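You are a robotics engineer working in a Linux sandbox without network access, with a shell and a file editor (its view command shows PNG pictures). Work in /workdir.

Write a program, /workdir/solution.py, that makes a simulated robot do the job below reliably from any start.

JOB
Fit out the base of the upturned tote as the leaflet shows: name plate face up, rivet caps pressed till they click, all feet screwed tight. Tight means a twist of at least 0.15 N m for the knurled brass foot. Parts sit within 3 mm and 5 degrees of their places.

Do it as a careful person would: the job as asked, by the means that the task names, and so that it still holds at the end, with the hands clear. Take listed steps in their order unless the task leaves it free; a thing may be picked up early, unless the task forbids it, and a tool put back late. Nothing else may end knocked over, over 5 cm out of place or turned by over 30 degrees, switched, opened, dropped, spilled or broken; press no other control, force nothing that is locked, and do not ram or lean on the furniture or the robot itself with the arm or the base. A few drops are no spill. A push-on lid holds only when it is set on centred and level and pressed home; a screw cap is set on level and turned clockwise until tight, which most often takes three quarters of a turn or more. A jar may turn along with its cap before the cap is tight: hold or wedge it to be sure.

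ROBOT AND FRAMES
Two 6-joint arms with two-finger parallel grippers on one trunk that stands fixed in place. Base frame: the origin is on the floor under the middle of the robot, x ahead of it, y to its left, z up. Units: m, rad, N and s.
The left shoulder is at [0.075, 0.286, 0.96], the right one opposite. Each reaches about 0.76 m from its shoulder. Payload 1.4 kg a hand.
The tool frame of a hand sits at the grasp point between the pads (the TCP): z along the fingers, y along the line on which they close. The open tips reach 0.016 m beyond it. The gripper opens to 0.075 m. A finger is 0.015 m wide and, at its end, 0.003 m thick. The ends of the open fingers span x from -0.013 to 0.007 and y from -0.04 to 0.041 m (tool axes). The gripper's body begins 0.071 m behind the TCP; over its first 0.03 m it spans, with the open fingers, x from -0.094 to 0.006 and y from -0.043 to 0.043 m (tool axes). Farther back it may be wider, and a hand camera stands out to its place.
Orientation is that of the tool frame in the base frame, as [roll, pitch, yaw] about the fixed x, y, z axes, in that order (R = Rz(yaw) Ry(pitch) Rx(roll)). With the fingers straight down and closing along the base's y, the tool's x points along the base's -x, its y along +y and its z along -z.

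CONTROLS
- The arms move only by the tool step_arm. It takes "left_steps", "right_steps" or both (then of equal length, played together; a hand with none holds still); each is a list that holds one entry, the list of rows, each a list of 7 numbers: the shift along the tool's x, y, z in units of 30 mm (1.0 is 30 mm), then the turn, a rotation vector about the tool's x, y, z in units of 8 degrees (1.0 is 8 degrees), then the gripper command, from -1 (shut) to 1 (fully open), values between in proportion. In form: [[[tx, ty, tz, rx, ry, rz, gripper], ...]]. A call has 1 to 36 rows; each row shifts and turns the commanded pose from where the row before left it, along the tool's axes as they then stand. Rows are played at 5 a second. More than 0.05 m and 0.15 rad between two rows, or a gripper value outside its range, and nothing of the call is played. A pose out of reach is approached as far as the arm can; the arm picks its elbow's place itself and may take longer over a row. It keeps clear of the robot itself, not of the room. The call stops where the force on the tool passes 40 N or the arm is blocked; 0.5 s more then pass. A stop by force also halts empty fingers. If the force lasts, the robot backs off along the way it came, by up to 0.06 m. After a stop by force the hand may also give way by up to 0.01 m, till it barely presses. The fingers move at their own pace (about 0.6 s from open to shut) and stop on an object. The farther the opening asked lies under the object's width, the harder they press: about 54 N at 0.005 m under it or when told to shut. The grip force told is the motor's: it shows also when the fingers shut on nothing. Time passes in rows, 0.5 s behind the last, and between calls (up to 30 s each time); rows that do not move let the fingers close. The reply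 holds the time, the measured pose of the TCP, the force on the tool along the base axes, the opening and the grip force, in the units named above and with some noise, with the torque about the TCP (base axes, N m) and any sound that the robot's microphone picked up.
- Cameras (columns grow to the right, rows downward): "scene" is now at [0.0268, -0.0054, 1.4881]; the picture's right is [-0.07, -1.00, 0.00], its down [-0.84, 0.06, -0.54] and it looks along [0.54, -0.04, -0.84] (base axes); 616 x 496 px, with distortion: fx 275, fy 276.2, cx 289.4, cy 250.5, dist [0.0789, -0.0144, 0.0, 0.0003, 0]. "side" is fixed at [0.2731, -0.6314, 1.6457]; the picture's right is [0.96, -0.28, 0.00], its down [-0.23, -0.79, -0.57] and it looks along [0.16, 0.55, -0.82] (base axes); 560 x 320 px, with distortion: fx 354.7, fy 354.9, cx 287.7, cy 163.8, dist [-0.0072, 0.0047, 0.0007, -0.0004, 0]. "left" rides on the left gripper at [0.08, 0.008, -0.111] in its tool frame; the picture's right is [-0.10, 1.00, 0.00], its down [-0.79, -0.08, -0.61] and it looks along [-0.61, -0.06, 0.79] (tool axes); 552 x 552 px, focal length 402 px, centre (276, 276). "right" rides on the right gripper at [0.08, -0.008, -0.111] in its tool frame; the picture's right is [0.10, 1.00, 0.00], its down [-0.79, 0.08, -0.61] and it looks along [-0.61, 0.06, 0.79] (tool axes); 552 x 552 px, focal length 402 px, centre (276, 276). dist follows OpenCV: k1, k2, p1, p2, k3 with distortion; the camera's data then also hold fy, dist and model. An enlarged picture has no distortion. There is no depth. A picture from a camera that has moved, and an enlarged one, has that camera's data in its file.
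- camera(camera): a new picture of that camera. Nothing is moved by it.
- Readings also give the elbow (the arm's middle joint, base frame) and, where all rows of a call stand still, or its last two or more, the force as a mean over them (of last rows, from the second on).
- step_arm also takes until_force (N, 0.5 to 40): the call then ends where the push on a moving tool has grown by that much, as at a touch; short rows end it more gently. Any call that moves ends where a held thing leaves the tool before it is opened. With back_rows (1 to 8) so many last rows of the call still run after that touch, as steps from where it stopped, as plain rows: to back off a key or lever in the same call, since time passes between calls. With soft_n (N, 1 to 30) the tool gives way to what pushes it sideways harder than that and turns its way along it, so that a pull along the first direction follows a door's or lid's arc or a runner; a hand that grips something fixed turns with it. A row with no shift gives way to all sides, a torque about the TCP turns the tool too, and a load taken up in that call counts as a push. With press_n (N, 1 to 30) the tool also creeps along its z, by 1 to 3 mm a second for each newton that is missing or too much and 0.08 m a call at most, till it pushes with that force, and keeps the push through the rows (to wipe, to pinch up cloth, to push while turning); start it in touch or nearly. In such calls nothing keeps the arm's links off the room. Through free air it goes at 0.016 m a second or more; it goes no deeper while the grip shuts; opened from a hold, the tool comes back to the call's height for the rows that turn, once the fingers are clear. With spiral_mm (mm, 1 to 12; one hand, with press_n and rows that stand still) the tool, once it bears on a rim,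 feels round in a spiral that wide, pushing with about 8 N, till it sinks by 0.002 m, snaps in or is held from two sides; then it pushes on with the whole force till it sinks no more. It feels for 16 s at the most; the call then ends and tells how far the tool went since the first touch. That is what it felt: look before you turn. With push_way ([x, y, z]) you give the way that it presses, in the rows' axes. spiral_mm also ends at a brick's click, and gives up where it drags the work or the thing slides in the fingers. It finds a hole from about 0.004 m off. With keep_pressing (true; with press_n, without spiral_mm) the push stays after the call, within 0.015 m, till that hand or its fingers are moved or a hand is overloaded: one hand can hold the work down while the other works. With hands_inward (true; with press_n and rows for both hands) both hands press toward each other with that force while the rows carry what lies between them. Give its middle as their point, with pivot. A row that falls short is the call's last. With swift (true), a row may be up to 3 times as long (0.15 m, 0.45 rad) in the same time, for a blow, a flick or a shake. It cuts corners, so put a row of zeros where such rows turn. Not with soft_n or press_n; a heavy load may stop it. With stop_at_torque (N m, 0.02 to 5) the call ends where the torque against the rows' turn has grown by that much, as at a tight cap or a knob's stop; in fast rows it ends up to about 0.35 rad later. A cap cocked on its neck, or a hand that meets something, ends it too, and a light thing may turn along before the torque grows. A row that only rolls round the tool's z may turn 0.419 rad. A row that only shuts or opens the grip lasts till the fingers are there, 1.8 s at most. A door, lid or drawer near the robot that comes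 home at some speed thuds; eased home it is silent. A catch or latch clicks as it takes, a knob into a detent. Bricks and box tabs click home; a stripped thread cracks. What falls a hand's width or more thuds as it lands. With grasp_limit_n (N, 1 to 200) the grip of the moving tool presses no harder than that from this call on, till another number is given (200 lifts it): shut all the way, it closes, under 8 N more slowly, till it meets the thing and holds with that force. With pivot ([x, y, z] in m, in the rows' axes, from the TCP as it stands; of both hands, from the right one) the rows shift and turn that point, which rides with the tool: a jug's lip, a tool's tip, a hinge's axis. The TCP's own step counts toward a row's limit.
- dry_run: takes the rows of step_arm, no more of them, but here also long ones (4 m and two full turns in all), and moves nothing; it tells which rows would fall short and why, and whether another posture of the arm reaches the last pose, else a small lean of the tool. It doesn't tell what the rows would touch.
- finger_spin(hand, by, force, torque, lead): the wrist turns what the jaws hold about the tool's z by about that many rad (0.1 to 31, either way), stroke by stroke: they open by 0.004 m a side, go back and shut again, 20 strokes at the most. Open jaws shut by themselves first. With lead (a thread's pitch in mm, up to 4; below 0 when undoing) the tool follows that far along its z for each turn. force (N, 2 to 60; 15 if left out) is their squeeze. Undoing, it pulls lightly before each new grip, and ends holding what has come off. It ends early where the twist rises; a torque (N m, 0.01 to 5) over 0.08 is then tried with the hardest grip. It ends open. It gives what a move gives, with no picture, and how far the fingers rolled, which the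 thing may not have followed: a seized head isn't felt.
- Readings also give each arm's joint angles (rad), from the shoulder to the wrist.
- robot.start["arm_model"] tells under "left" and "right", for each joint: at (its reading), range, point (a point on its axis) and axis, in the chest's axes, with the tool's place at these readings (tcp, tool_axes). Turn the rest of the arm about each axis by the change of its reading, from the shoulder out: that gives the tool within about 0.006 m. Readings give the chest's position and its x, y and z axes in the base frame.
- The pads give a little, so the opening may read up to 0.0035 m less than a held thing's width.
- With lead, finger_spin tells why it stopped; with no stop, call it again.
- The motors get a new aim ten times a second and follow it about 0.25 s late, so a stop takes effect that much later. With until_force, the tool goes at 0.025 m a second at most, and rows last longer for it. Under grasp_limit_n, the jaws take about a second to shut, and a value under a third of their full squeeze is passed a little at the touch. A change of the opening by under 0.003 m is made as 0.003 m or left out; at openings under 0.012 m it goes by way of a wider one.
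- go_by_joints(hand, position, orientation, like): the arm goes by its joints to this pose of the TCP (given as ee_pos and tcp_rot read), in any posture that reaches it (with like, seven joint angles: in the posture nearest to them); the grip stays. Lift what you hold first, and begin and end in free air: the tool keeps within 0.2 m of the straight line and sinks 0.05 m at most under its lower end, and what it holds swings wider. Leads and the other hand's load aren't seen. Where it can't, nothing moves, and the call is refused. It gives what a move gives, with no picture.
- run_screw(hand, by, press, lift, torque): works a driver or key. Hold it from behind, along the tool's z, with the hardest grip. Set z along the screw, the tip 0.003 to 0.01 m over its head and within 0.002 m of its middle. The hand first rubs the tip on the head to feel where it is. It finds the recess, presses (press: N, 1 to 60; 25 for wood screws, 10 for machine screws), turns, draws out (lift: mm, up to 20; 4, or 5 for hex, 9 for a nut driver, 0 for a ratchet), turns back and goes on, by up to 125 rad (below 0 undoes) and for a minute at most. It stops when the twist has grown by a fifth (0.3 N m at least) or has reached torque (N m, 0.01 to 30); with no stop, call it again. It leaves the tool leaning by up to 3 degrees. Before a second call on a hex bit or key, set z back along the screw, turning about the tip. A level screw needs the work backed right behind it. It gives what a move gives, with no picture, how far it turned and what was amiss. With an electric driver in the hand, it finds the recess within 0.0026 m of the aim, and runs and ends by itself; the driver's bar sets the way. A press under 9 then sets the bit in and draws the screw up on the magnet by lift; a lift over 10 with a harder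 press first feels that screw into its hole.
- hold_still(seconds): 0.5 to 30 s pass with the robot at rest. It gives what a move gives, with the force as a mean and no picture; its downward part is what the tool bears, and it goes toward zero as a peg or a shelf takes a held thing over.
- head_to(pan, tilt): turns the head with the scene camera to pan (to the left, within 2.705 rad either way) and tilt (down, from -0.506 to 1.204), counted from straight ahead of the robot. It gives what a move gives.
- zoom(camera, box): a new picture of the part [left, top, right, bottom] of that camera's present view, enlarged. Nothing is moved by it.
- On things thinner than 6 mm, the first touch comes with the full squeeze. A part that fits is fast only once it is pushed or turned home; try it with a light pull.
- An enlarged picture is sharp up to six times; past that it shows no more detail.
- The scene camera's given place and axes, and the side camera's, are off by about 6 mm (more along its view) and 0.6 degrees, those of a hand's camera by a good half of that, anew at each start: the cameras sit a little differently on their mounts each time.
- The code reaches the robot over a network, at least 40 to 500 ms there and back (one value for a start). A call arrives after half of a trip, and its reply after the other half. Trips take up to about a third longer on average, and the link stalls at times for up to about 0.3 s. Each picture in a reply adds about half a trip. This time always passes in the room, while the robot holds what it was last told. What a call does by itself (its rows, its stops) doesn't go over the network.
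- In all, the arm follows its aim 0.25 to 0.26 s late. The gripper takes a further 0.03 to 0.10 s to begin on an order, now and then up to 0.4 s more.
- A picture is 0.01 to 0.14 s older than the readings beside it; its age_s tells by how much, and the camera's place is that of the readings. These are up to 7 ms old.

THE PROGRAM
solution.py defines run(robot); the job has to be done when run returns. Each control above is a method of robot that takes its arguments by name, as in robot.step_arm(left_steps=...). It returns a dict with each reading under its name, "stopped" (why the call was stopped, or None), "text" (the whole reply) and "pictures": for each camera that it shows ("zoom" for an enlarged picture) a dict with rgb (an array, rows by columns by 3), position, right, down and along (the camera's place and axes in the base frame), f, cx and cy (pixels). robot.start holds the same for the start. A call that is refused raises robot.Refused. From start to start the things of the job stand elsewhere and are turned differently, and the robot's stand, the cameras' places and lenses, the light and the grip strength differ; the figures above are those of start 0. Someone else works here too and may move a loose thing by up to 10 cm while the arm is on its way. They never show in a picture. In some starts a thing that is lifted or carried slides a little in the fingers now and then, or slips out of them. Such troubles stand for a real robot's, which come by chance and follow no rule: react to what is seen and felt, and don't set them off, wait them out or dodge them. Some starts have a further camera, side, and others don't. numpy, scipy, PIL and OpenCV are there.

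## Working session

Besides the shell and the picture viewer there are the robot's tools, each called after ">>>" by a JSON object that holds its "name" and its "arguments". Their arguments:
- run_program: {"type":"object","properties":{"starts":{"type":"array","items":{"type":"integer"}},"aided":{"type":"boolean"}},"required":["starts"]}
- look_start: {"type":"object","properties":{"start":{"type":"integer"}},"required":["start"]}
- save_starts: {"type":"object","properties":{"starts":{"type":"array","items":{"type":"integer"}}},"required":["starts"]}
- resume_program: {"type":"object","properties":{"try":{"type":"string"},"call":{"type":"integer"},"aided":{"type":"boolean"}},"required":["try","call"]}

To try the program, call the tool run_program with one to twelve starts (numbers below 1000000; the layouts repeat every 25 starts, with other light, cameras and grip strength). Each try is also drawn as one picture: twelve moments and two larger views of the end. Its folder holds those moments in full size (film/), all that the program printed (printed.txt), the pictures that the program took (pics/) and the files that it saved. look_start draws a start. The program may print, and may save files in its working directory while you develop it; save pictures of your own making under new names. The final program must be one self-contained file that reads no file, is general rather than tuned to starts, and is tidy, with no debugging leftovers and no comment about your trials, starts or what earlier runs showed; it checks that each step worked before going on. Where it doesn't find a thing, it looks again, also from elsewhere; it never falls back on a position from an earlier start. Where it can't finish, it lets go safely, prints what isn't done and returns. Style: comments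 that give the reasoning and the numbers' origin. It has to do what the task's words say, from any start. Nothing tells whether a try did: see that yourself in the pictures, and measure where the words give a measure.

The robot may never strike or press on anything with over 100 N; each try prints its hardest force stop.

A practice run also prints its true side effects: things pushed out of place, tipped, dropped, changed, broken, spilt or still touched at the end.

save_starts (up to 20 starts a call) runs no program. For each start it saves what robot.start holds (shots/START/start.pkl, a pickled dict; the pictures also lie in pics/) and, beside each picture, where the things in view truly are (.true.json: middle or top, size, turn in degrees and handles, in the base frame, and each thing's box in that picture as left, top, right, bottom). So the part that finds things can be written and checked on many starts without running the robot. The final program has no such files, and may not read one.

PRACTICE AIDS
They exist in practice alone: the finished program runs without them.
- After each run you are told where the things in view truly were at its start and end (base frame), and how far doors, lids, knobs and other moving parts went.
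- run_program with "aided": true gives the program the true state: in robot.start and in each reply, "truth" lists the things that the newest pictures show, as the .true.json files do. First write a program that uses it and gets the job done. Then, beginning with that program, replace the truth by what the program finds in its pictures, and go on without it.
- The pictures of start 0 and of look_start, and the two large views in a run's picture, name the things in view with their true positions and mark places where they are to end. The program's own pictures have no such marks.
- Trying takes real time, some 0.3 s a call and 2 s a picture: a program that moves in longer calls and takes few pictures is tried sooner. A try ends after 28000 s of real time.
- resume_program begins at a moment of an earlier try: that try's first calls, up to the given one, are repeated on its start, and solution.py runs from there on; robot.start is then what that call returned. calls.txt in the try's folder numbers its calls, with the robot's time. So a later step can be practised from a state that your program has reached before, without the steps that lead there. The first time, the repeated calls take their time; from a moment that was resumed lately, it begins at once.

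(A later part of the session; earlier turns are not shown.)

```bash
cd /workdir && cat src/i_hands.py src/i_survey.py
```

```text
# ---------------------------------------------------------------------------------------------------------------
# Moving and looking with one arm at a time
# ---------------------------------------------------------------------------------------------------------------
# Drawn back beside the trunk, out of the other arm's way and out of the scene camera's view of the bench.
PARKED = vec(-0.6, -0.25, 1.93, 1.46, 1.57, -0.6)
FINGERTIPS = [vec(0, 0, TIP_Z)]
STILL = np.eye(4)


class Hands(Rig):
    def __init__(self, robot):
        super().__init__(robot)
        self.bench = Bench()
        self.working = self.arms["left"]
        self.aim = None                 # the arm and tool pose last reached for
        self.held = None                # the part in the working hand, with its pose in the tool's frame when gripped
        self.H = None                   # its pose there when last seen
        self.last_eye = None            # the arm and camera pose from which the tote was last seen

    def obstacles(self, arm, without=None, tote=True):
        other = next(a for a in self.arms.values() if a is not arm)
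        balls = arm_hull(other, PARKED, JAW_OPEN)[:-4]
        low, high = (balls[:, :3] - balls[:, 3:]).min(0), (balls[:, :3] + balls[:, 3:]).max(0)
        return self.bench.boxes(without, tote) + [box(frame(p=(low + high) / 2), (high - low) / 2, low[2], high[2])]

    @staticmethod
    def angles(arm, P, seed):
        q = arm.solve(P, seed, margin=-0.12)
        if q is None:
            raise Trouble("a pose is out of reach")
        return q

    def go(self, arm, path):
        """Takes the tool through true poses, the first of which is where it is."""
        self.ease_off(arm)
        angles = [arm.q]
        for P in path:
            angles.append(self.angles(arm, P, angles[-1]))
        stopped = self.follow(arm, angles[1:])
        if stopped:
            raise Trouble(f"a move was stopped: {stopped}")

    def rise(self, arm, height=HOVER, step=0.01):
        self.go(arm, line(arm.tool, shifted(arm.tool, height * UP), step))

    def travel(self, arm, q):
        for other in self.arms.values():
            if other is not arm and q is not PARKED:
                self.park(other)
        self.working = arm
        load = [balls_round(self.held.kind, self.H)] if self.held else []
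        path = plan_route(arm, q, self.obstacles(arm), arm.width, load)
        if path is None:
            raise Trouble("there is no free way")
        stopped = self.follow(arm, path)
        if stopped:
            raise Trouble(f"the way was cut short: {stopped}")

    def park(self, arm):
        if np.abs(arm.q - PARKED).max() > 0.2:
            self.travel(arm, PARKED)

    def reach_for(self, arm, P):
        self.aim = arm, P
        q = arm.solve(P, margin=0.02)
        if q is None:
            raise Trouble("a pose is out of reach")
        self.travel(arm, q)
        self.settle(arm, P, 0.003, 0.004)

    def settle(self, arm, P, level=0.001, height=0.0015, points=FINGERTIPS):
        """Adds what is missing to the command until the points (tool's frame) lie as they do at P, within tolerances for
        sideways and for height. Each move scatters by 0.5 mm, so the later rounds do not chase all that is missing."""
        for share in (1.0, 1.0, 0.7, 0.6, 0.6):
            now = arm.tool
            miss, turn = apply(P, points) - apply(now, points), rotvec(P[:3, :3] @ now[:3, :3].T)
            if np.linalg.norm(miss[:, :2], axis=1).max() < level and abs(miss[:, 2].mean()) < height and norm(turn) < 0.02:
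                return
            self.go(arm, line(now, frame(rot(share * turn) @ now[:3, :3], now[:3, 3] + share * (P - now)[:3, 3]), 0.01))

    def jaws(self, arm, width, **options):
        self.play(arm, [STILL] * 3, [width] * 2, **options)

    def bear(self, arm, steps, point=(0, 0, 0), pull=(0, 0, 0), **options):
        """Plays steps (tool pose, downward force at a point of the tool). The soft joints would turn a plain push
        downward into a slide sideways, so each joint is told just what it will give under that force."""
        path = [arm.q if arm.command is None else arm.command]
        for P, force in steps:
            q = self.angles(arm, P, arm.q)
            path.append(q + arm.give(q, apply(P, point), pull - force * UP))
        arm.command = path[-1]
        return self.follow(arm, path, 0.015, 0.1, **options)

    def ease_off(self, arm):
        if arm.command is not None:
            self.bear(arm, [(arm.tool, 0.0)])
            arm.command = None

    def look_at(self, arm, kind, T, margin):
        """A picture from the hand, enlarged round a part if that is small and wholly in view."""
        camera = arm.tool @ arm.camera_in_tool
        X = apply(inv(camera) @ T, (0, 0, kind.height / 2))
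        focal, size = arm.lens
        uv, half = X[:2] / X[2] * focal + size / 2, max(size / 12, (kind.half[0] + margin) * focal / X[2])
        if not kind.round or np.abs(uv - size / 2).max() > size / 2 or half > size / 3:
            return self.look(arm.hand)
        uv = np.clip(uv, half, size - half)
        return self.look(arm.hand, [*(uv - half), *(uv + half)])

    @staticmethod
    def gripping(arm, kind):
        return -0.0045 < arm.width - 2 * kind.half[1] < 0.004

    def see_held(self, arm, view=None):
        """Measures how the part lies in the hand. Each picture is weighed against how it was gripped, not against the
        pictures before, which all err alike. If it is not there, it has slid or swung round the pads."""
        part, kind = self.held, self.held.kind
        if not self.gripping(arm, kind):
            raise Trouble(f"the {kind.name} is not in the hand")
        view = view if view and not kind.round else self.look_at(arm, kind, arm.tool @ self.H, 0.010)
        tool = view.T @ inv(arm.camera_in_tool)
        T, covariance, share = fit_outline(kind, view, tool @ part.T, part.covariance, 0.002)
        if share < 0.8:
            loose = Thing(kind, part.T, 0.003, 0.003, 0.05, 0.05)
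            pads = frame(p=(0, 0, TIP_Z - 0.002))
            fits = [fit_outline(kind, view, tool @ pads @ frame(rot([0, swing, 0])) @ inv(pads) @ self.H, loose.covariance, 0.006)
                    for swing in (0, 0.1, -0.1, 0.2, -0.2, 0.35, -0.35)]
            best = max(fits, key=lambda fit: fit[2])
            if best[2] > share + 0.1:
                T, covariance, share = best
                part.T, part.covariance = inv(tool) @ T, covariance
                part.loosen(0.0005, 0.0005, 0.02, 0.02)
        if share < 0.5:
            raise Trouble(f"the {kind.name} cannot be made out in the hand")
        self.H = inv(tool) @ T
        self.note("held", round(share, 2), self.H[:3, 3], round(np.degrees(lean_in_hand(self.H)), 1))

    def see_tote(self, arm):
        """Measures the tote as the arm finds it from where it stands now: by its seam, then by each pin or fitted part.
        What was seen from close by before still counts; what is left of the arm's error grows with the way since."""
        view, tote = self.look(arm.hand), self.bench.tote
        way = 1.0 if not self.last_eye or self.last_eye[0] is not arm else norm(view.T[:3, 3] - self.last_eye[1][:3, 3])
        self.last_eye = arm, view.T
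        if way > 0.05:
            tote = self.bench.tote = Thing(None, flat(*tote.T[:2, 3], TOTE_Z, heading(tote.T)), 0.002, 0.0008, 0.004, 0.012)
        else:
            tote.loosen(0.0004 + 0.015 * way, 0.0003 + 0.01 * way, 0.002, 0.002)
        bare = view.hidden.copy()
        if self.held:
            corners = view.project(apply(arm.tool @ self.H, self.held.kind.corners))
            cv2.fillConvexPoly(view.hidden, cv2.convexHull(corners.round().astype(np.int32)), 1)
        seam = SEAM.fit(view, inv(view.T) @ tote.T)
        if seam:
            into_camera = adjoint(seam[0])
            information = into_camera.T @ seam[1] @ into_camera
            tote.covariance = np.linalg.inv(np.linalg.inv(tote.covariance) + information)
            tote.T = tote.T @ nudge(tote.covariance @ information @ unnudge(inv(tote.T) @ view.T @ seam[0]))
        marks = sorted(self.bench.landmarks(), key=lambda mark: norm((tote.T @ mark[1])[:3, 3] - view.T[:3, 3]))
        found = sum(tote.refine(view, 0.002 + 0.002 * (not seam and way > 0.05), 0.75, mark) for mark in marks)
        view.hidden = bare
        self.note('tote', seam and seam[2], int(found), np.sqrt(np.diag(tote.covariance)))
        if not seam and not found and way > 0.05:
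            raise Trouble("the tote is not where it was")
        return view


# ---------------------------------------------------------------------------------------------------------------
# Finding the bench, and calibrating on it
# ---------------------------------------------------------------------------------------------------------------
def corners_of(T, half):
    return apply(T, [(x * half[0], y * half[1], 0) for x in (-1, 1) for y in (-1, 1)])


class Survey(Hands):
    def enlarge(self, whole, points):
        """An enlarged picture from the scene camera round some points. Whole is its plain picture."""
        uv, size = whole.project(points), vec(*whole.light.shape[::-1])
        return self.look("scene", [*np.clip(uv.min(0), 0, size - 20), *np.clip(uv.max(0), 20, size)])

    def learn_cast(self, camera, view):
        """The mat's colour, against what it is without a cast."""
        grid = np.stack(np.meshgrid(np.arange(-0.33, 0.33, 0.01), np.arange(-0.12, 0.12, 0.01), [0.0]), -1)[:, :, 0]
        uv = view.project(apply(self.calibration.place(0), grid))
        blue, yellow, hidden = (view.sample(image.astype(np.float32), uv) for image in (view.blue, view.yellow, view.hidden))
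        shown = hidden == 0
        if camera not in self.casts and shown.sum() > 100:
            mat = shown & (blue > np.percentile(blue[shown], 85) - 0.12)
            self.casts[camera] = np.median(blue[mat]) - 0.25, np.median(yellow[mat]) - 0.04
            view.balance(self.casts[camera])

    def take_places(self):
        self.bench.board, self.bench.tote = self.calibration.place(0), Thing(None, self.calibration.place(1))

    def overview(self, pan=-0.1, tilt=1.0):
        for arm in self.arms.values():
            self.park(arm)
        self.call("head_to", pan=pan, tilt=tilt)
        return self.look("scene")

    @staticmethod
    def leather_patch(whole):
        """Roughly where the tote is. The patch takes in its upper band, and so is centred 11 mm under the face."""
        leather = np.clip((-whole.blue - 0.55) / 0.25, 0, 1)
        return shifted(next(patches(whole, leather, TOTE_Z - 0.011, TOTE_HALF + 0.003, 0.003))[1], 0.011 * UP)

    def find_bench(self):
        """Finds the mat and the tote with the scene camera: first as patches of colour, then by their edges."""
        calibration = self.calibration
        for pan, tilt in ((-0.1, 1.0), (0.1, 1.1), (-0.25, 0.9)):
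            whole = self.overview(pan, tilt)
            blue = patches(whole, np.clip((whole.blue + 0.4) / 0.5, 0, 1), BOARD_Z, MAT_HALF, 0.004)
            mat = next(T for _, T in blue if T[0, 3] > 0.28)        # any nearer, it would lie on the robot's bluish deck
            calibration.places[0] = mat[0, 3], mat[1, 3], heading(mat)
            self.learn_cast("scene", whole)
            tote = self.leather_patch(whole)
            calibration.places[1] = tote[0, 3], tote[1, 3], heading(tote)
            calibration.views = []
            calibration.measure(self.enlarge(whole, corners_of(mat, MAT_HALF + 0.03)), 0.02, 0)
            calibration.measure(self.enlarge(whole, corners_of(tote, TOTE_HALF + 0.03)), 0, 0.012)
            self.note("bench", [(fit[0], fit[3]) for view in calibration.views for fit in view.fits], calibration.places.copy())
            if all(view.fits and view.fits[0][3] >= 3 for view in calibration.views):
                calibration.update()
                return self.take_places()
        raise Trouble("the board or the tote cannot be found")

    def find_tote(self, whole):
        """Looks whether the tote is still in its place, and if not, where it is now."""
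        before = self.bench.tote.T
        for T in (before, self.leather_patch(whole)):
            view = self.enlarge(whole, corners_of(T, TOTE_HALF + 0.03))
            seam = SEAM.fit(view, inv(view.T) @ T, 0.012)
            if seam and seam[2] >= 3:
                T = view.T @ seam[0]
                middle = view.on_level(view.project(T[:3, 3]), TOTE_Z)
                self.bench.tote = Thing(None, flat(*middle, heading(before) + wrap(heading(T) - heading(before), np.pi)))
                self.last_eye = None
                return

    def stances(self):
        """(arm, joint angles, camera's pose) drawn from all over the arms' reach, to choose views from."""
        draw, stances = np.random.default_rng(0).uniform, []
        for arm in list(self.arms.values()) * 2500:
            radius, inward, z, yaw, lean = draw((0.16, -0.5, 0.80, -2.2, -0.45), (0.62, 1.1, 1.06, 2.2, 0.8))
            azimuth = -np.sign(arm.base[1]) * inward
            P = frame(attitude(azimuth + yaw, lean), (*(arm.base[:2] + radius * rot_z(azimuth)[:2, 0]), z))
            q = arm.solve(P, margin=0.12)
            if q is not None:
                stances.append((arm, q, P @ arm.camera_in_tool))
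        return stances

    def in_sight(self, cameras, points):
        """For each pose of a hand's camera and each point: whether it shows, from no flatter than 30 degrees. The open
        fingers and their rail hide what lies under 0.17 of the focal length above the picture's middle, but for a gap."""
        rays = points - cameras[:, None, :3, 3]
        x, y, z = np.moveaxis(rays @ cameras[:, :3, :3], -1, 0)
        free = (np.abs(x) < 0.62 * z) & (y > -0.62 * z) & (y < np.where(np.abs(x) < 0.17 * z, 0.3, -0.17) * z)
        steep = -rays[..., 2] > 0.5 * np.linalg.norm(rays, axis=-1)
        return free & steep & ~self.bench.behind_tote(cameras[:, :3, 3], points)

    def go_to_view(self, merits):
        """Takes the best stance that is clear of everything, and returns its arm and its place in the list."""
        for i in np.argsort(-merits)[:300]:
            arm, q, _ = self.stances[i]
            if np.isfinite(merits[i]) and gap(arm_hull(arm, q, JAW_OPEN), self.obstacles(arm)) > 0.025:
                if plan_route(arm, q, self.obstacles(arm), JAW_OPEN) is not None:
                    self.travel(arm, q)
                    self.jaws(arm, JAW_OPEN)
                    return arm, i
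        return None, None

    def viewpoints(self, arm):
        """Stances well clear of everything, each with what its views of the mat and the seam would tell of the arm."""
        boxes, options = self.obstacles(arm), []
        for _, q, camera in [stance for stance in self.stances if stance[0] is arm][:900]:
            if q[2] < 0.7 or gap(arm_hull(arm, q, JAW_OPEN), boxes) < 0.05:
                continue
            eye, J, told = camera[:3, 3], Calibration.sensitivity(stance_at(arm, q), camera), []
            for i, target in enumerate(Calibration.TARGETS):
                points = apply(self.calibration.place(i), target.points[:, 1:])
                X = apply(inv(camera), points)
                marks = np.c_[target.points[:, 0], X[:, :2] / X[:, 2:]][self.in_sight(camera[None], points)[0]]
                told.append(J.T @ target.information(marks, inv(camera) @ self.calibration.place(i), arm.lens[0]) @ J)
            rays = apply(camera @ inv(arm.camera_in_tool), [TIP_CORNER + (0, y, 0) for y in (-0.05, 0.05)]) - eye
            ground, face = (eye + rays * (z - eye[2]) / np.minimum(rays[:, 2:], -1e-3) for z in (TABLE_Z, TOTE_Z))
            on_leather = (np.abs(apply(inv(self.bench.tote.T), face)[:, :2]) < TOTE_HALF - 0.01).all(1)
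            on_wood = [self.bench.inside_board(p) < -0.02 and 0.25 < p[0] < 0.7 and -0.6 < p[1] < 0.4 for p in ground]
            if (on_leather | on_wood & ~self.bench.behind_tote(eye[None], ground)[0]).all():
                told[1] += np.diag([0] * 10 + [1e7] * 3 + [0] * 3)      # the fingertips will show, to 0.3 mm
            options.append((q, told[0], told[0] + told[1]))
        return options

    def calibrate(self, arm):
        """Looks from eight stances or more, each time from the one that tells most. The first three go by the mat alone,
        since the tote has a second seam 2 cm under the first, which an arm that is 5 degrees off would mistake for it."""
        calibration, options = self.calibration, self.viewpoints(arm)
        columns = calibration.COLUMNS[arm.hand]
        self.jaws(arm, JAW_OPEN)
        for k in range(14):
            doubt = calibration.covariance[columns, columns]
            gains = [np.linalg.slogdet(np.eye(16) + doubt @ option[1 if k < 3 else 2])[1] for option in options]
            try:
                self.travel(arm, options.pop(int(np.argmax(gains)))[0])
            except Trouble:
                continue
            self.call("hold_still", seconds=0.5)
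            view = self.look(arm.hand)
            self.learn_cast(arm.hand, view)
            rays = fingertips(view, inv(arm.camera_in_tool), arm.width)
            if rays is not None:
                calibration.tips.append((arm, arm.width, rays))
            calibration.measure(view, *((0.025, 0) if k < 3 else (0.02, 0.01)))
            calibration.update()
            self.note("view", k, [(fit[0], fit[3]) for fit in view.fits], rays is not None, round(max(gains), 1))
            if k >= 7 and any(tip[0] is arm for tip in calibration.tips):
                break
        for reach in (0.008, 0.004):
            for view in calibration.views:
                calibration.measure(view, reach * 1.5, reach)
            calibration.update()
        self.take_places()

    def clues(self, view):
        """(contrast, kind, pose) of the patches in a picture that have the colour and size of a missing part."""
        bench, clues = self.bench, []
        for kind in bench.missing():
            image = cv2.morphologyEx(kind.likeness(view.blue, view.yellow).astype(np.float32), cv2.MORPH_OPEN, np.ones((3, 3)))
            for floor in (BOARD_Z if kind.round else REST_Z, TOTE_Z):
                found = patches(view, image, floor + kind.height / 2, kind.half * (0.7 if kind.round else 0.95),
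                                0.0015 if kind.round else 0.003)
                for contrast, T in itertools.islice(itertools.takewhile(lambda patch: patch[0] > 0.2, found), 30):
                    x, y, _ = apply(inv(bench.board), T[:3, 3])
                    over_tote = (np.abs(apply(inv(bench.tote.T), T[:3, 3])[:2]) < TOTE_HALF).all()
                    if (over_tote if floor == TOTE_Z else abs(x) < 0.5 and -0.215 < y < 0.24
                            and not bench.behind_tote(view.T[None, :3, 3], T[None, :3, 3]).any()):
                        clues.append((contrast, kind, T))
        return clues

    def merits(self, kind, T):
        """How well each stance shows a part at T: wholly, from close by and at a slant. And the directions of sight."""
        cameras = np.array([camera for _, _, camera in self.stances])
        rays = T[:3, 3] - cameras[:, :3, 3]
        distance = np.linalg.norm(rays, axis=1)
        merits = (-5 * np.abs(distance - 0.15 - kind.half[0] / 2) - np.abs(rays[:, 2] / distance + 0.75)
                  - [0.1 * np.abs(q - arm.q).max() for arm, q, _ in self.stances])
        merits[~self.in_sight(cameras, corners_of(T, kind.half + 0.008)).all(1)] = -np.inf
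        return merits, rays / distance[:, None]

    def inspect(self, kind, T):
        """Looks closely at a place where a part's middle may lie, from a second side if in doubt."""
        merits, sights = self.merits(kind, shifted(T, -kind.height / 2 * UP))
        best = (-1.0, None)
        for _ in range(2):
            arm, i = self.go_to_view(merits)
            if arm is None:
                break
            result = self.bench.recognise(kind, self.look_at(arm, kind, shifted(T, -kind.height / 2 * UP), 0.018), T)
            self.note("inspect", kind.name, arm.hand, round(result[0], 2), result[1].T[:3, 3], round(np.degrees(result[1].tilt)))
            best = max(best, result, key=lambda result: result[0])
            if not 0.25 < best[0] < 0.85:
                break
            merits += np.minimum(np.linalg.norm(sights - sights[i], axis=1), 0.6)
        if best[0] > 0.6 and not self.bench.taken(best[1].middle):
            self.bench.loose.append(best[1])

    def search(self):
        """Looks for the missing parts: with the scene camera, then with the hands where the tote has hidden the most.
        The longer a part stays missing, the fainter the clues that are followed up."""
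        bench, cameras = self.bench, np.array([camera for _, _, camera in self.stances])
        whole = self.overview()
        self.find_tote(whole)
        view = self.enlarge(whole, corners_of(bench.board, BOARD_HALF + 0.08))
        grid = apply(bench.board, list(itertools.product(np.arange(-0.46, 0.47, 0.02), np.arange(-0.2, 0.23, 0.02), [0.003])))
        unseen = np.array([1.0 if bench.inside_board(p) > -0.04 else 0.2 for p in grid])
        unseen *= np.where(bench.behind_tote(view.T[None, :3, 3], grid)[0], 1, 0.03)
        clues, tried, shown = [], [], None
        for least in (0.42, 0.42, 0.42, 0.36, 0.36, 0.3, 0.3, 0.25, 0.25, 0.2):
            clues += self.clues(view)
            for contrast, kind, T in sorted(clues, key=lambda clue: -clue[0]):
                fresh = all(other is not kind or norm(T[:2, 3] - p) > 0.012 or contrast > was + 0.15 for was, other, p in tried)
                if contrast > least and kind in bench.missing() and fresh and not bench.taken(T[:3, 3]):
                    tried.append((contrast, kind, T[:2, 3]))
                    self.inspect(kind, T)
            if not bench.missing():
                return
            if shown is None:
                shown = np.vstack([self.in_sight(some, grid) & (np.linalg.norm(grid - some[:, None, :3, 3], axis=-1) < 0.42)
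                                   for some in np.array_split(cameras, 20)])
            arm, i = self.go_to_view(shown @ unseen)
            if arm is None:
                return
            self.note("search", arm.hand, round(shown[i] @ unseen, 1), round(shown.any(0) @ unseen, 1))
            unseen *= np.where(shown[i], 0.1, 1)
            view = self.look(arm.hand)
```

```bash
cd /workdir && cat src/j_work.py
```

```text
# ---------------------------------------------------------------------------------------------------------------
# The handwork
# ---------------------------------------------------------------------------------------------------------------
HOLD_N = 40
TWIST_N = 32                            # the pads slip on a foot's rim at about 0.011 m times this: over twice what is asked
TIGHT_NM = 0.2                          # a third more than is asked, on top of the joints' friction


def pin_tips(kind):
    return (POST if kind in (PLATE, CAP) else STUD).height


def bell(x, sigma):
    return np.exp(-0.5 * (x / sigma) ** 2) / (sigma * np.sqrt(2 * np.pi))


class Sighting:
    """How the camera may misjudge a held part's holes against their pins, as weighted samples. It sees them about 1 mm too
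    near, give or take 1.2 mm and at times much more, and 0.5 mm off across its line of sight. Places are in the tote's
    axes: sideways from the pins, and over the leather."""

    def __init__(self, kind, S, sight):
        draw, n, holes = np.random.default_rng(0), 5000, np.array(kind.holes or [np.zeros(3)])
        self.errors = (0.0012 * draw.standard_t(3, (n, 1, 1)) - 0.001) * sight + 0.0005 * draw.normal(size=(n, 1, 3))
        self.errors = self.errors + 0.006 * np.abs(holes[:, :1]) * draw.normal(size=(n, len(holes), 2)) @ S[:3, 1:3].T
        self.weights = np.full(n, 1 / n)
        self.tips, self.rest = pin_tips(kind), S[2, 3] + 0.002 * (kind is CAP)      # a cap stands proud till it is pressed

    def finds(self, places):
        """For each sample and hole, the chance that the pin's tip finds it: it does from 1.4 mm off."""
        return 0.95 / (1 + (np.linalg.norm(places[..., :2] - self.errors[..., :2], axis=-1) / 0.0014) ** 4)

    def best(self):
        """The places that are likeliest to be over the pins, and the height at which the part seems to meet their tips."""
        places = self.errors[np.random.default_rng(0).choice(len(self.weights), 150, p=self.weights), :, :2]
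        return (places[np.argmax(self.finds(places[:, None]).prod(2) @ self.weights)],
                self.tips + self.weights @ self.errors[..., 2].mean(1))

    def learn(self, landed, ended):
        """Takes in where the holes met the pins' tips and where they ended up. Returns the chance that all are on: then
        they have slid to the pins and sunk. Otherwise they have stayed where they landed, one at least at the tips' height."""
        found, true = self.finds(landed), ended - self.errors
        top, span = true[..., 2].max(1), self.tips - self.rest
        sunk = np.interp(top, (self.rest - 0.0012, self.rest, self.tips - 0.001), (0, 2 / span, 0))
        on = found.prod(1) * sunk * bell(np.linalg.norm(true[..., :2], axis=-1).mean(1), 0.0005) * bell(0, 0.0005)
        slid = np.linalg.norm((ended - landed)[:, :2], axis=1).mean()
        off = ((1 - found.prod(1)) * np.where(true[..., 2] < self.tips - 0.003, found, 1).prod(1)
               * bell(top - self.tips, 0.0005) * np.mean([bell(slid, s) * bell(0, s) for s in (0.0006, 0.0015)]))
        odd = 0.01 / 0.006 ** 3         # one dab in a hundred ends anywhere within some millimetres
        chance = self.weights @ on / (self.weights @ (on + off + odd))
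        self.weights = self.weights * (on + off + odd) / (self.weights @ (on + off + odd))
        return chance


class Work(Survey):
    def spot(self, arm, part):
        """Looks at a loose part from the hand that hovers over it. If it is not there, it is forgotten."""
        kind = part.kind
        score, seen = self.bench.recognise(kind, self.look_at(arm, kind, part.T, 0.018), part.T @ frame(p=kind.height / 2 * UP))
        self.note("spot", kind.name, round(score, 2), seen.middle - part.middle, round(np.degrees(seen.tilt)))
        if score < 0.5:
            self.bench.loose.remove(part)
            raise Trouble(f"the {kind.name} is not where it was")
        part.T, part.covariance = seen.T, seen.covariance

    def pick(self, arm, part, grip):
        """Takes a part, unless it turns out to lie so that the grip has to be chosen anew."""
        kind, axis = part.kind, part.T[:3, 2]
        self.jaws(arm, opening(kind))
        self.reach_for(arm, shifted(grip(part.T), HOVER * UP))
        self.spot(arm, part)
        if norm(part.T[:3, 2] - axis) > 0.15 or np.isinf(strain(arm, grip(part.T), opening(kind) - 0.003, self.obstacles(arm, part))):
            return
        self.grasp(arm, part, grip, (HOVER / 2, 0.0))

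    def grasp(self, arm, part, grip, heights):
        """Comes down on a part, with a look from each of the heights, and lifts it."""
        kind = part.kind
        for height in heights:
            self.settle(arm, shifted(grip(part.T), height * UP), 0.002, 0.002)
            part.loosen(0.0003, 0.0003)
            part.refine(self.look_at(arm, kind, part.T, 0.008), 0.002)
        self.settle(arm, grip(part.T), 0.001, 0.001)
        self.jaws(arm, 0.0, grasp_limit_n=HOLD_N)
        self.bench.loose.remove(part)
        self.H = squared(kind, inv(arm.tool) @ part.T)
        part.loosen(0.0004, 0.0003, 0.015, 0.0 if kind.round else 0.015)
        self.held, part.T = part, self.H
        self.rise(arm)
        self.see_held(arm)

    def release(self, arm):
        self.ease_off(arm)
        part, self.held = self.held, None
        part.T = arm.tool @ self.H
        self.jaws(arm, opening(part.kind))
        return part

    def put_down(self, arm, S):
        """Sets the held part down at S on the mat, and looks how it has come to lie. On its side it would roll away, so
        there it is kept between the fingers and taken again."""
        kind = self.held.kind
        self.reach_for(arm, shifted(S @ inv(self.H), HOVER * UP))
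        P, _ = on_floor(kind, shifted(S @ inv(self.H), -0.0005 * UP), BOARD_Z)
        self.settle(arm, shifted(P, 0.003 * UP), 0.002)
        self.bear(arm, [(P, 0), (P, 1)], self.H[:3, 3])
        part = self.release(arm)
        self.bench.loose.append(part)
        if abs(S[2, 2]) < 0.65:
            self.call("hold_still", seconds=1.5)
            self.spot(arm, part)
            if abs(part.T[2, 2]) < 0.65 and self.take_again(arm, part):
                return
        self.rise(arm)
        self.spot(arm, part)

    def take_again(self, arm, part):
        """Swings the open hand over a part that lies on its side between the fingers, as far toward its top as there is
        room, and takes it. Returns whether there was room."""
        kind, now, boxes = part.kind, arm.tool, self.obstacles(arm, part)
        facing = np.arctan2(-now[0, 1], now[1, 1])
        yaw = facing + wrap(np.arctan2(part.T[1, 2], part.T[0, 2]) - facing, np.pi)
        poses = [round_grip(kind, part.T, attitude(yaw, lean)) for lean in LEANS]
        _, best = cheapest([(3 * abs(lean_in_hand(inv(P) @ part.T)), (P,)) for P in poses],
                           lambda P: strain(arm, P, opening(kind), boxes))
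        if best is not None:
            self.go(arm, [now] + [shifted(round_grip(kind, part.T, P[:3, :3]), 0.002 * UP) for P in line(now, best[0], turn=0.08)])
            self.grasp(arm, part, functools.partial(round_grip, kind, R=best[0][:3, :3]), (0.002,))
        return best is not None

    def holes(self, arm, S):
        """Where the held part's holes are on the tote: sideways from their places at S, and over the leather."""
        holes = self.held.kind.holes or [np.zeros(3)]
        return apply(inv(self.bench.tote.T) @ arm.tool @ self.H, holes) - apply(S, holes) * (1, 1, 0)

    def pose_for(self, S, aims, height):
        """The tool's pose that puts the held part's holes at aims from their places at S, at that height."""
        turn = 0.0 if len(aims) == 1 else (aims[0] - aims[1]) @ S[:2, 1] / (2 * self.held.kind.holes[0][0])
        return self.bench.tote.T @ frame(rot_z(turn) @ S[:3, :3], (*(S[:2, 3] + aims.mean(0)), height)) @ inv(self.H)

    def set_on(self, arm, S):
        """Lets the held part down on its pins toward S, its pose on the tote. The camera's error is as large as the holes'
        play, so the part is dabbed down, each time at the likeliest place left. The arm is so soft that a miss costs only
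        two newtons, and the height at which it stops tells of the camera's error."""
        kind = self.held.kind
        self.reach_for(arm, shifted(self.bench.tote.T @ S @ inv(self.H), HOVER * UP))
        view = self.see_tote(arm)
        self.see_held(arm, view)
        sighting = Sighting(kind, S, self.bench.tote.T[:3, :3].T @ unit(apply(arm.tool, self.H[:3, 3]) - view.T[:3, 3]))
        for _ in range(14):
            aims, level = sighting.best()
            for _ in range(2):
                self.settle(arm, self.pose_for(S, aims, level + 0.005), 0.0007, 0.002, apply(self.H, kind.holes or [np.zeros(3)]))
                self.see_held(arm, self.see_tote(arm))
                over = self.holes(arm, S)
                if np.linalg.norm(over[:, :2] - aims, axis=1).max() < 0.0012:
                    break
            self.note("aim", aims, "over", over)
            self.rise(arm, level - 0.001 - over[:, 2].mean(), 0.002)
            landed = self.holes(arm, S)
            self.rise(arm, -0.007, 0.002)
            self.see_held(arm, self.see_tote(arm))
            chance = sighting.learn(landed, self.holes(arm, S))
            self.note("dab", landed, self.holes(arm, S), round(chance, 2))
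            if chance > 0.92:
                return self.sink(arm, S)
            self.rise(arm, 0.013)
        raise Trouble(f"the {kind.name} does not go on")

    def sink(self, arm, S):
        """Bears lightly on the part, which is on its pins, till it sinks no more."""
        for _ in range(4):
            holes = self.holes(arm, S)
            P = self.pose_for(S, holes[:, :2], max(holes[:, 2].mean() - 0.002, S[2, 3]))
            self.bear(arm, [(P, 4)] * 2, self.H[:3, 3])
            self.note("sink", self.holes(arm, S))
            if holes[:, 2].mean() - self.holes(arm, S)[:, 2].mean() < 0.0005:
                return

    def see_seated(self, arm, kind, at):
        """The pose on the tote of a part that should be on its pins near the pose at, or None if it is not. The pins
        fix its place, so that the slanting view tells its height."""
        view = self.see_tote(arm)
        part = Thing(kind, self.bench.tote.T @ at, 0.0005, 0.003, 0.03, 0.0 if kind.round else 0.005)
        found = part.refine(view, 0.004) and present(kind, view, part.T)
        if kind.round and not found:
            view = self.look_at(arm, kind, part.T, 0.008)
            found = part.refine(view, 0.004) and present(kind, view, part.T)
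        seen = inv(self.bench.tote.T) @ part.T
        self.note("seated", kind.name, found, seen[:3, 3], round(np.degrees(np.arccos(min(1, seen[2, 2]))), 1))
        on_pins = apply(seen, kind.holes or [np.zeros(3)])[:, 2].max() < (pin_tips(kind) + at[2, 3]) / 2 + 0.0005
        return seen if found and on_pins and norm((seen - at)[:2, 3]) < 0.0025 else None

    def stance(self, pose, width, lean=0.0):
        """The arm and attitude that serve best for the tool's pose(attitude), leaning about as much as is asked."""
        boxes = {arm: self.obstacles(arm) for arm in self.arms.values()}
        _, best = cheapest([(lean_cost(other - lean) + 0.3 * (arm is not self.working), (arm, attitude(yaw, other)))
                            for yaw in YAWS for other in LEANS for arm in boxes],
                           lambda arm, R: strain(arm, pose(R), width, boxes[arm]))
        if best is None:
            raise Trouble("a place on the tote is out of reach")
        return best

    def press(self, at):
        """Bears with the shut fingertips on the cap at a pose on the tote, harder and harder till it is heard to snap.
        It takes up to 25 N, and the robot stops by itself at 40 N."""
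        def pose(R):
            return shifted(slab_grip(CAP, R, 0.0, -CAP.height), (self.bench.tote.T @ at)[:3, 3])

        arm, R = self.stance(lambda R: shifted(pose(R), 0.001 * UP), 0.0)
        self.jaws(arm, opening(CAP))
        self.reach_for(arm, shifted(pose(R), HOVER * UP))
        self.see_tote(arm)
        self.jaws(arm, 0.0)
        P = pose(R)
        self.settle(arm, shifted(P, 0.004 * UP))
        point = apply(inv(P) @ self.bench.tote.T @ at, CAP.height * UP)
        self.bear(arm, [(shifted(P, 0.002 * UP), 0), (P, 0), (P, 3)], point)
        for force in (12, 19, 26, 33):
            stopped = self.bear(arm, [(P, force - 3), (P, force), (P, force)], point)
            self.note("press", force, arm.force[2], (inv(P) @ arm.tool)[:3, 3], self.snapped, stopped)
            if stopped or self.snapped:
                break
        self.rise(arm)
        self.jaws(arm, opening(CAP))

    def swing(self, at, goal):
        """Lifts one end of the tote just off the board by the stud at a pose on it, and carries that stud to the point
        goal. The tote is too heavy to slide or to lift whole; an end takes about 15 N. The force is built up from what
        is missing to a point that runs a little ahead, at about the arm's own stiffness, so that nothing jumps."""
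        def pose(R):
            return round_grip(STUD, self.bench.tote.T @ at, R)

        arm, R = self.stance(pose, opening(STUD), rad(20))      # leaning leaves the wrist room to give
        self.jaws(arm, opening(STUD))
        self.reach_for(arm, shifted(pose(R), HOVER * UP))
        way = goal - (self.bench.tote.T @ at)[:3, 3]
        self.see_tote(arm)
        self.settle(arm, pose(R))
        self.jaws(arm, 0.0, grasp_limit_n=50)
        if not self.gripping(arm, STUD):
            raise Trouble("the stud is not in the hand")
        start, stood, point, pull = arm.tool, self.bench.tote.T, FINGERTIPS[0], 8 * UP
        for _ in range(35):
            gone = apply(arm.tool, point) - apply(start, point)
            left = (way - gone) * (1, 1, 0)
            self.bench.tote.T = shifted(stood, gone * (0.6, 0.6, 0))        # roughly, till it is looked at again
            self.note("swing", gone, pull / 1000, arm.force / 1000)
            if norm(left) < 0.003 or norm(pull[:2]) > 13 or pull[2] > 23:
                break
            step = left * min(1.0, 0.004 / norm(left)) * (gone[2] > 0.002 or pull[2] > 15)
            lag = step if norm(pull[:2]) == 0 else ahead - gone * (1, 1, 0)
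            ahead = gone * (1, 1, 0) + step
            pull = pull + 250 * lag + 300 * (0.005 - gone[2]) * UP
            if self.bear(arm, [(shifted(start, ahead + 0.003 * UP), 0)], point, pull):
                break
        for share in (0.6, 0.3, 0.0):
            self.bear(arm, [(shifted(start, gone * (1, 1, 0)), 0)], point, share * pull[2] * UP)
        self.ease_off(arm)
        self.jaws(arm, opening(STUD))
        self.rise(arm)

    def screw(self, at):
        """Turns the foot that sits at a pose on the tote clockwise, stroke by stroke, till it is down and tight."""
        bench = self.bench
        level = frame(p=(bench.tote.T @ at)[:3, 3])
        boxes = {arm: self.obstacles(arm, at) for arm in self.arms.values()}
        cost, lean, first, last, arm = min(((*stroke(arm, level, boxes[arm]), arm) for arm in boxes), key=lambda way: way[0])
        if np.isinf(cost):
            raise Trouble("the foot is out of reach")
        self.note("stroke", arm.hand, round(cost, 2), *np.degrees([lean, first, last]).round())
        yaws = np.linspace(first, last, round((first - last) / rad(10)) + 1)

        def poses(at):
            return [round_grip(FOOT, frame(p=(bench.tote.T @ at)[:3, 3]), attitude(yaw, lean)) for yaw in yaws]

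        self.jaws(arm, opening(FOOT))
        self.reach_for(arm, shifted(poses(at)[0], HOVER * UP))
        seat, turned, stops = at, 0.0, 0
        while turned < 8 * 2 * np.pi:   # the thread takes a little over four turns
            at = self.see_seated(arm, FOOT, frame(p=(*seat[:2, 3], at[2, 3])))
            if at is None:
                raise Trouble("the foot is not on its stud")
            if at[2, 3] < RUNNER.height + 0.0015 and (stops >= 2 or turned > 6.5 * 2 * np.pi):
                return self.rise(arm)
            path = poses(at)
            self.settle(arm, path[0], 0.001, 0.0012)
            self.jaws(arm, 0.0, grasp_limit_n=TWIST_N)
            point, before = apply(inv(path[0]) @ bench.tote.T, at[:3, 3]), arm.tool
            self.bear(arm, [(path[0], 4)], point)
            stopped = self.bear(arm, [(P, 4) for P in path[1:]], point, stop_at_torque=TIGHT_NM)
            turn = -rotvec(arm.tool[:3, :3] @ before[:3, :3].T)[2]
            self.note("turn", round(turned / 2 / np.pi, 2), round(np.degrees(turn)), stopped, arm.torque, arm.force / 1000, arm.width, arm.squeeze)
            turned += max(turn, 0.3)
            stops = stops + 1 if stopped and (stops == 0 or turn < 0.6) else 0
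            self.ease_off(arm)
            self.jaws(arm, opening(FOOT))
            self.go(arm, [arm.tool] + path[:max(1, round(turn / rad(10)))][::-1])
        raise Trouble("the foot does not come tight")

    def note(self, *words):
        pass
```

```bash
cd /workdir && cat src/k_job.py
```

```text
# ---------------------------------------------------------------------------------------------------------------
# The job
# ---------------------------------------------------------------------------------------------------------------
ALL_FITTED = [(kind, seat) for kind, seats in STEPS.items() for seat in seats]
TOTE_SHIFT = 0.037                      # with its scatter, this keeps the tote within the 5 cm that it may be out of place


class Job(Work):
    def __init__(self, robot):
        super().__init__(robot)
        self.home = None                # where the tote stood at first
        self.roomy = False              # whether all that is left to do is known to be within reach

    def reach(self, p):
        return min(norm((p - arm.base)[:2]) for arm in self.arms.values())

    def hardest_first(self, seats):
        return sorted(seats, key=lambda seat: -self.reach((self.bench.tote.T @ seat)[:3, 3]))

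    def plan(self, part, seat=None):
        seat = self.hardest_first(STEPS[part.kind])[-1] if seat is None else seat
        return Plan({arm: self.obstacles(arm, part) for arm in self.arms.values()}, self.bench, part, seat)

    def close_to_tote(self):
        return [part for part in self.bench.loose
                if part.kind.round and (np.abs(apply(inv(self.bench.tote.T), part.middle)[:2]) < TOTE_HALF + 0.16).all()]

    def take_costs(self, part, totes):
        """The cost of the best grip on a part, for each of some lists of boxes that the tote may fill."""
        best, width = np.full(len(totes), np.inf), opening(part.kind)
        boxes = {arm: self.obstacles(arm, part, tote=False) for arm in self.arms.values()}
        for (own, grip), arm in itertools.product(sorted(grips(part.kind, part.T), key=lambda entry: entry[0]), boxes):
            cost = own + strain(arm, grip(part.T), width, boxes[arm]) if own < best.max() else np.inf
            if cost < best.max():
                q = arm.solve(grip(part.T))
                tight, roomy = (arm_hull(arm, q, width, caution=caution) for caution in (0.09, 0.2))
                best = np.array([old if old <= cost or gap(tight, tote) < 0 else min(old, cost + 0.4 * (gap(roomy, tote) < 0))
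                                 for old, tote in zip(best, totes)])
        return best

    def place_for_tote(self):
        """Where the tote should stand for its studs and the parts round it to be within reach. A part can be taken
        in its turn, or be set aside before or after the tote is moved."""
        bench = self.bench
        places = [bench.tote.T] + [shifted(self.home, TOTE_SHIFT * rot_z(way)[:, 0]) @ frame(rot_z(turn))
                                   for way in rad([90, 135, 180, 225, 270]) for turn in rad([0, -15, 15])]
        fixed = bench.fixtures() + [box_round(part.kind, part.T) for part in bench.loose if not part.kind.round]
        rim = np.array([(x, y, BOARD_Z - TOTE_Z) for x in np.linspace(-1, 1, 15) * PLINTH_HALF[0]
                        for y in np.linspace(-1, 1, 9) * PLINTH_HALF[1]])
        places = places[:1] + [T for T in places[1:] if bench.inside_board(T[:3, 3]) > 0.07
                               and gap(np.c_[apply(T, rim), np.full(len(rim), 0.012)], fixed) > 0]
        # Strokes get short from 0.55 m on, and there are none beyond 0.61 m.
        costs = np.array([sum((max(0.0, self.reach(p) - 0.55) / 0.025) ** 2 for p in apply(T, STUDS))
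                          + (T is not places[0]) * (3 + 3 * abs(heading(inv(places[0]) @ T))) for T in places])
        totes = [bench.tote_boxes(T, fitted) for fitted in (bench.fitted, ALL_FITTED) for T in places]
        for part in self.close_to_tote():
            early, late = self.take_costs(part, totes).reshape(2, -1)
            costs += np.minimum(2 * np.minimum(late, np.minimum(early, early[0]) + 0.4), 20)
        self.note("places", costs.round(1).tolist())
        return places[int(costs.argmin())]

    def set_aside(self, goal):
        """Moves the parts to free spots that would be harder to take once the tote stands at goal with all fitted."""
        bench = self.bench
        for part in self.close_to_tote():
            for _ in range(3):
                now, later = self.take_costs(part, [bench.tote_boxes(bench.tote.T, bench.fitted), bench.tote_boxes(goal, ALL_FITTED)])
                plan = self.plan(part)
                way = plan.taking(part.T, plan.resting)[1] if later > now + 0.4 else None
                self.note("aside", part.kind.name, part.T[:3, 3], round(now, 2), round(later, 2), bool(way))
                if way is None:
                    break
                self.pick(way[0], part, way[1])
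                if self.held:
                    self.lay_off()
                    break

    def lay_off(self):
        for _ in range(4):
            _, S = self.plan(self.held).resting(self.working, self.H)
            if S is None:
                break
            self.put_down(self.working, S)
            if not self.held:
                return
        raise Trouble(f"there is no place to set the {self.held.kind.name} down")

    def walk_tote(self, goal):
        """Brings each end of the tote to its place in turn. The other end stays or is dragged behind."""
        bench = self.bench
        ends = [vec(way * PLINTH_HALF[0], 0, 0) for way in (1, -1)]
        for _ in range(4):
            T = bench.tote.T
            misses = apply(goal, ends) - apply(T, ends)
            self.note("walk", misses)
            studs = [at for kind, at in bench.landmarks() if kind is STUD and norm(misses[int(at[0, 3] < 0)]) > 0.008]
            if not studs:
                return
            # The leading end, and there the leading stud: lifting by that one balances the pull, which would tip the tote.
            at = max(studs, key=lambda at: (T[:3, :3] @ (at[:3, 3] * (1, 3, 0)) + 3 * misses[int(at[0, 3] < 0)]) @ misses[int(at[0, 3] < 0)])
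            lifted, resting = ends[::1 if at[0, 3] > 0 else -1]
            along = (apply(goal, lifted) - apply(T, resting)) * lifted[0]
            after = flat(*apply(goal, lifted), np.arctan2(along[1], along[0])) @ frame(p=-lifted)
            at = shifted(at, RUNNER.height * UP * any(kind is RUNNER for kind, _ in bench.fitted))
            self.swing(at, (after @ at)[:3, 3])
            self.find_tote(self.overview())

    def make_room(self):
        self.home = self.bench.tote.T if self.home is None else self.home
        goal = self.place_for_tote()
        self.note("room", (goal - self.bench.tote.T)[:2, 3], round(np.degrees(heading(inv(self.bench.tote.T) @ goal))))
        self.bench.reserved = self.bench.tote_boxes(goal, [])
        self.set_aside(goal)
        if norm((goal - self.bench.tote.T)[:2, 3]) > 0.01:
            self.walk_tote(goal)
            self.set_aside(self.bench.tote.T)
        self.roomy = True

    def choose(self, kind, seat):
        """The arm, the loose part and the grip that serve a seat best."""
        plans = [self.plan(part, seat) for part in self.bench.loose if part.kind is kind]
        ways = [(*plan.taking(plan.part.T, plan.seating), plan.part) for plan in plans]
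        if all(way[0] > Plan.DETOUR + 1 for way in ways):
            ways += [(*plan.taking(plan.part.T, plan.going_on), plan.part) for plan in plans]
        cost, way, part = min(ways, key=lambda way: way[0], default=(np.inf, None, None))
        if way is None:
            self.roomy = False
            raise Trouble(f"no {kind.name} is within reach")
        self.note("choose", kind.name, part.T[:3, 3], way[0].hand, round(cost, 2), round(np.degrees(lean_in_hand(inv(way[1](part.T)) @ part.T))))
        return way[0], part, way[1]

    def bring(self, kind, seat):
        """Gets a part onto the pins of a seat."""
        for _ in range(12):
            if not self.held:
                self.pick(*self.choose(kind, seat))
                continue
            arm = self.working
            cost, (to_seat, S) = self.plan(self.held, seat).going_on(arm, self.H)
            self.note("going on", round(cost, 2), to_seat, round(np.degrees(lean_in_hand(self.H))))
            if S is None:
                raise Trouble(f"the {kind.name} cannot be brought on as it is held")
            if not to_seat:
                self.put_down(arm, S)
                continue
            self.set_on(arm, S)
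            self.release(arm)
            self.bench.fitted.append((kind, seat))
            self.bench.unfinished = True
            return self.rise(arm)
        raise Trouble(f"no {kind.name} gets to its seat")

    def finish(self, kind, seat):
        """Checks that a part is on the pins of its seat, and presses or screws it home."""
        bench = self.bench
        for presses in range(4):
            at = self.see_seated(self.working, kind, seat)
            if at is None:
                raise Trouble(f"the {kind.name} is not on its pins")
            # A cap stands 2 mm proud before it snaps. One that has borne the full force twice may have done so unheard.
            if kind is not CAP or self.snapped or presses >= 2 and at[2, 3] < seat[2, 3] + 0.001:
                break
            self.press(shifted(seat, 0.0015 * UP))
        else:
            raise Trouble("the cap does not snap")
        if kind is FOOT:
            self.screw(bench.fitted[-1][1])
            bench.fitted[-1] = kind, frame(p=(*seat[:2, 3], RUNNER.height))
        bench.unfinished = False

    def get_clear(self):
        """Leaves the working hand empty and over the work."""
        arm = self.working
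        self.ease_off(arm)
        if not self.held or not self.gripping(arm, self.held.kind):
            self.held = None
            self.jaws(arm, min(JAW_OPEN, arm.width + 2 * CLEAR * (arm.squeeze > 5)))
        if gap(arm_hull(arm, arm.q, arm.width), self.obstacles(arm)) < 0.015:
            self.rise(arm)
        if self.held:
            self.lay_off()

    def check_tote(self):
        """If someone has moved the tote, that is where it belongs from now on."""
        before = self.bench.tote.T
        self.find_tote(self.overview())
        if self.home is not None and norm((self.bench.tote.T - before)[:2, 3]) > 0.025:
            self.home, self.roomy = self.bench.tote.T @ inv(before) @ self.home, False

    def check_seat(self, kind, seat):
        """Looks whether a part sits on the pins of a seat, as it may after a slip."""
        bench = self.bench
        if not bench.unfinished:
            bench.fitted.append((kind, seat))
            bench.unfinished = True
        arm, _ = self.go_to_view(self.merits(kind, bench.tote.T @ seat)[0])
        if arm is None or self.see_seated(arm, kind, seat) is None:
            bench.fitted.pop()
            bench.unfinished = False

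    def fit(self, kind, seat):
        """Fits one part. After a trouble the hand is cleared and everything is looked at anew. Returns whether it is done."""
        bench, self.snapped = self.bench, False
        for attempt in range(8):
            try:
                if attempt:
                    self.get_clear()
                    self.check_tote()
                    if bench.unfinished or kind in bench.missing():
                        self.check_seat(kind, seat)
                if bench.missing():
                    self.roomy = False
                    self.search()
                if not bench.unfinished:
                    if not self.roomy:
                        self.make_room()
                    self.bring(kind, seat)
                self.finish(kind, seat)
                return True
            except (Trouble, self.robot.Refused) as trouble:
                print(f"Fitting a {kind.name}: {trouble}.")
                if self.aim:
                    self.aim[0].setbacks.append(self.aim[1])
                self.aim = None
        return False

    def do(self):
        """The leaflet's steps in their order. Each part rests on those before it, so the first failure ends the job."""
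        try:
            self.find_bench()
            for arm in self.arms.values():
                self.calibrate(arm)
            for kind, seats in STEPS.items():
                for seat in self.hardest_first(seats):
                    if not self.fit(kind, seat):
                        raise Trouble(f"a {kind.name} could not be fitted")
        except (Trouble, self.robot.Refused) as trouble:
            print(f"Giving up: {trouble}.")
        for step in [self.get_clear] + [functools.partial(self.park, arm) for arm in self.arms.values()]:
            try:
                step()
            except (Trouble, self.robot.Refused) as trouble:
                print(f"Clearing the hands: {trouble}.")
        done = [kind for kind, _ in self.bench.fitted[:len(self.bench.fitted) - self.bench.unfinished]]
        undone = [f"{len(seats) - done.count(kind)} x {kind.name}" for kind, seats in STEPS.items() if done.count(kind) < len(seats)]
        print("Not fitted: " + ", ".join(undone) + "." if undone else "All parts are fitted.")


def run(robot):
    Job(robot).do()
```

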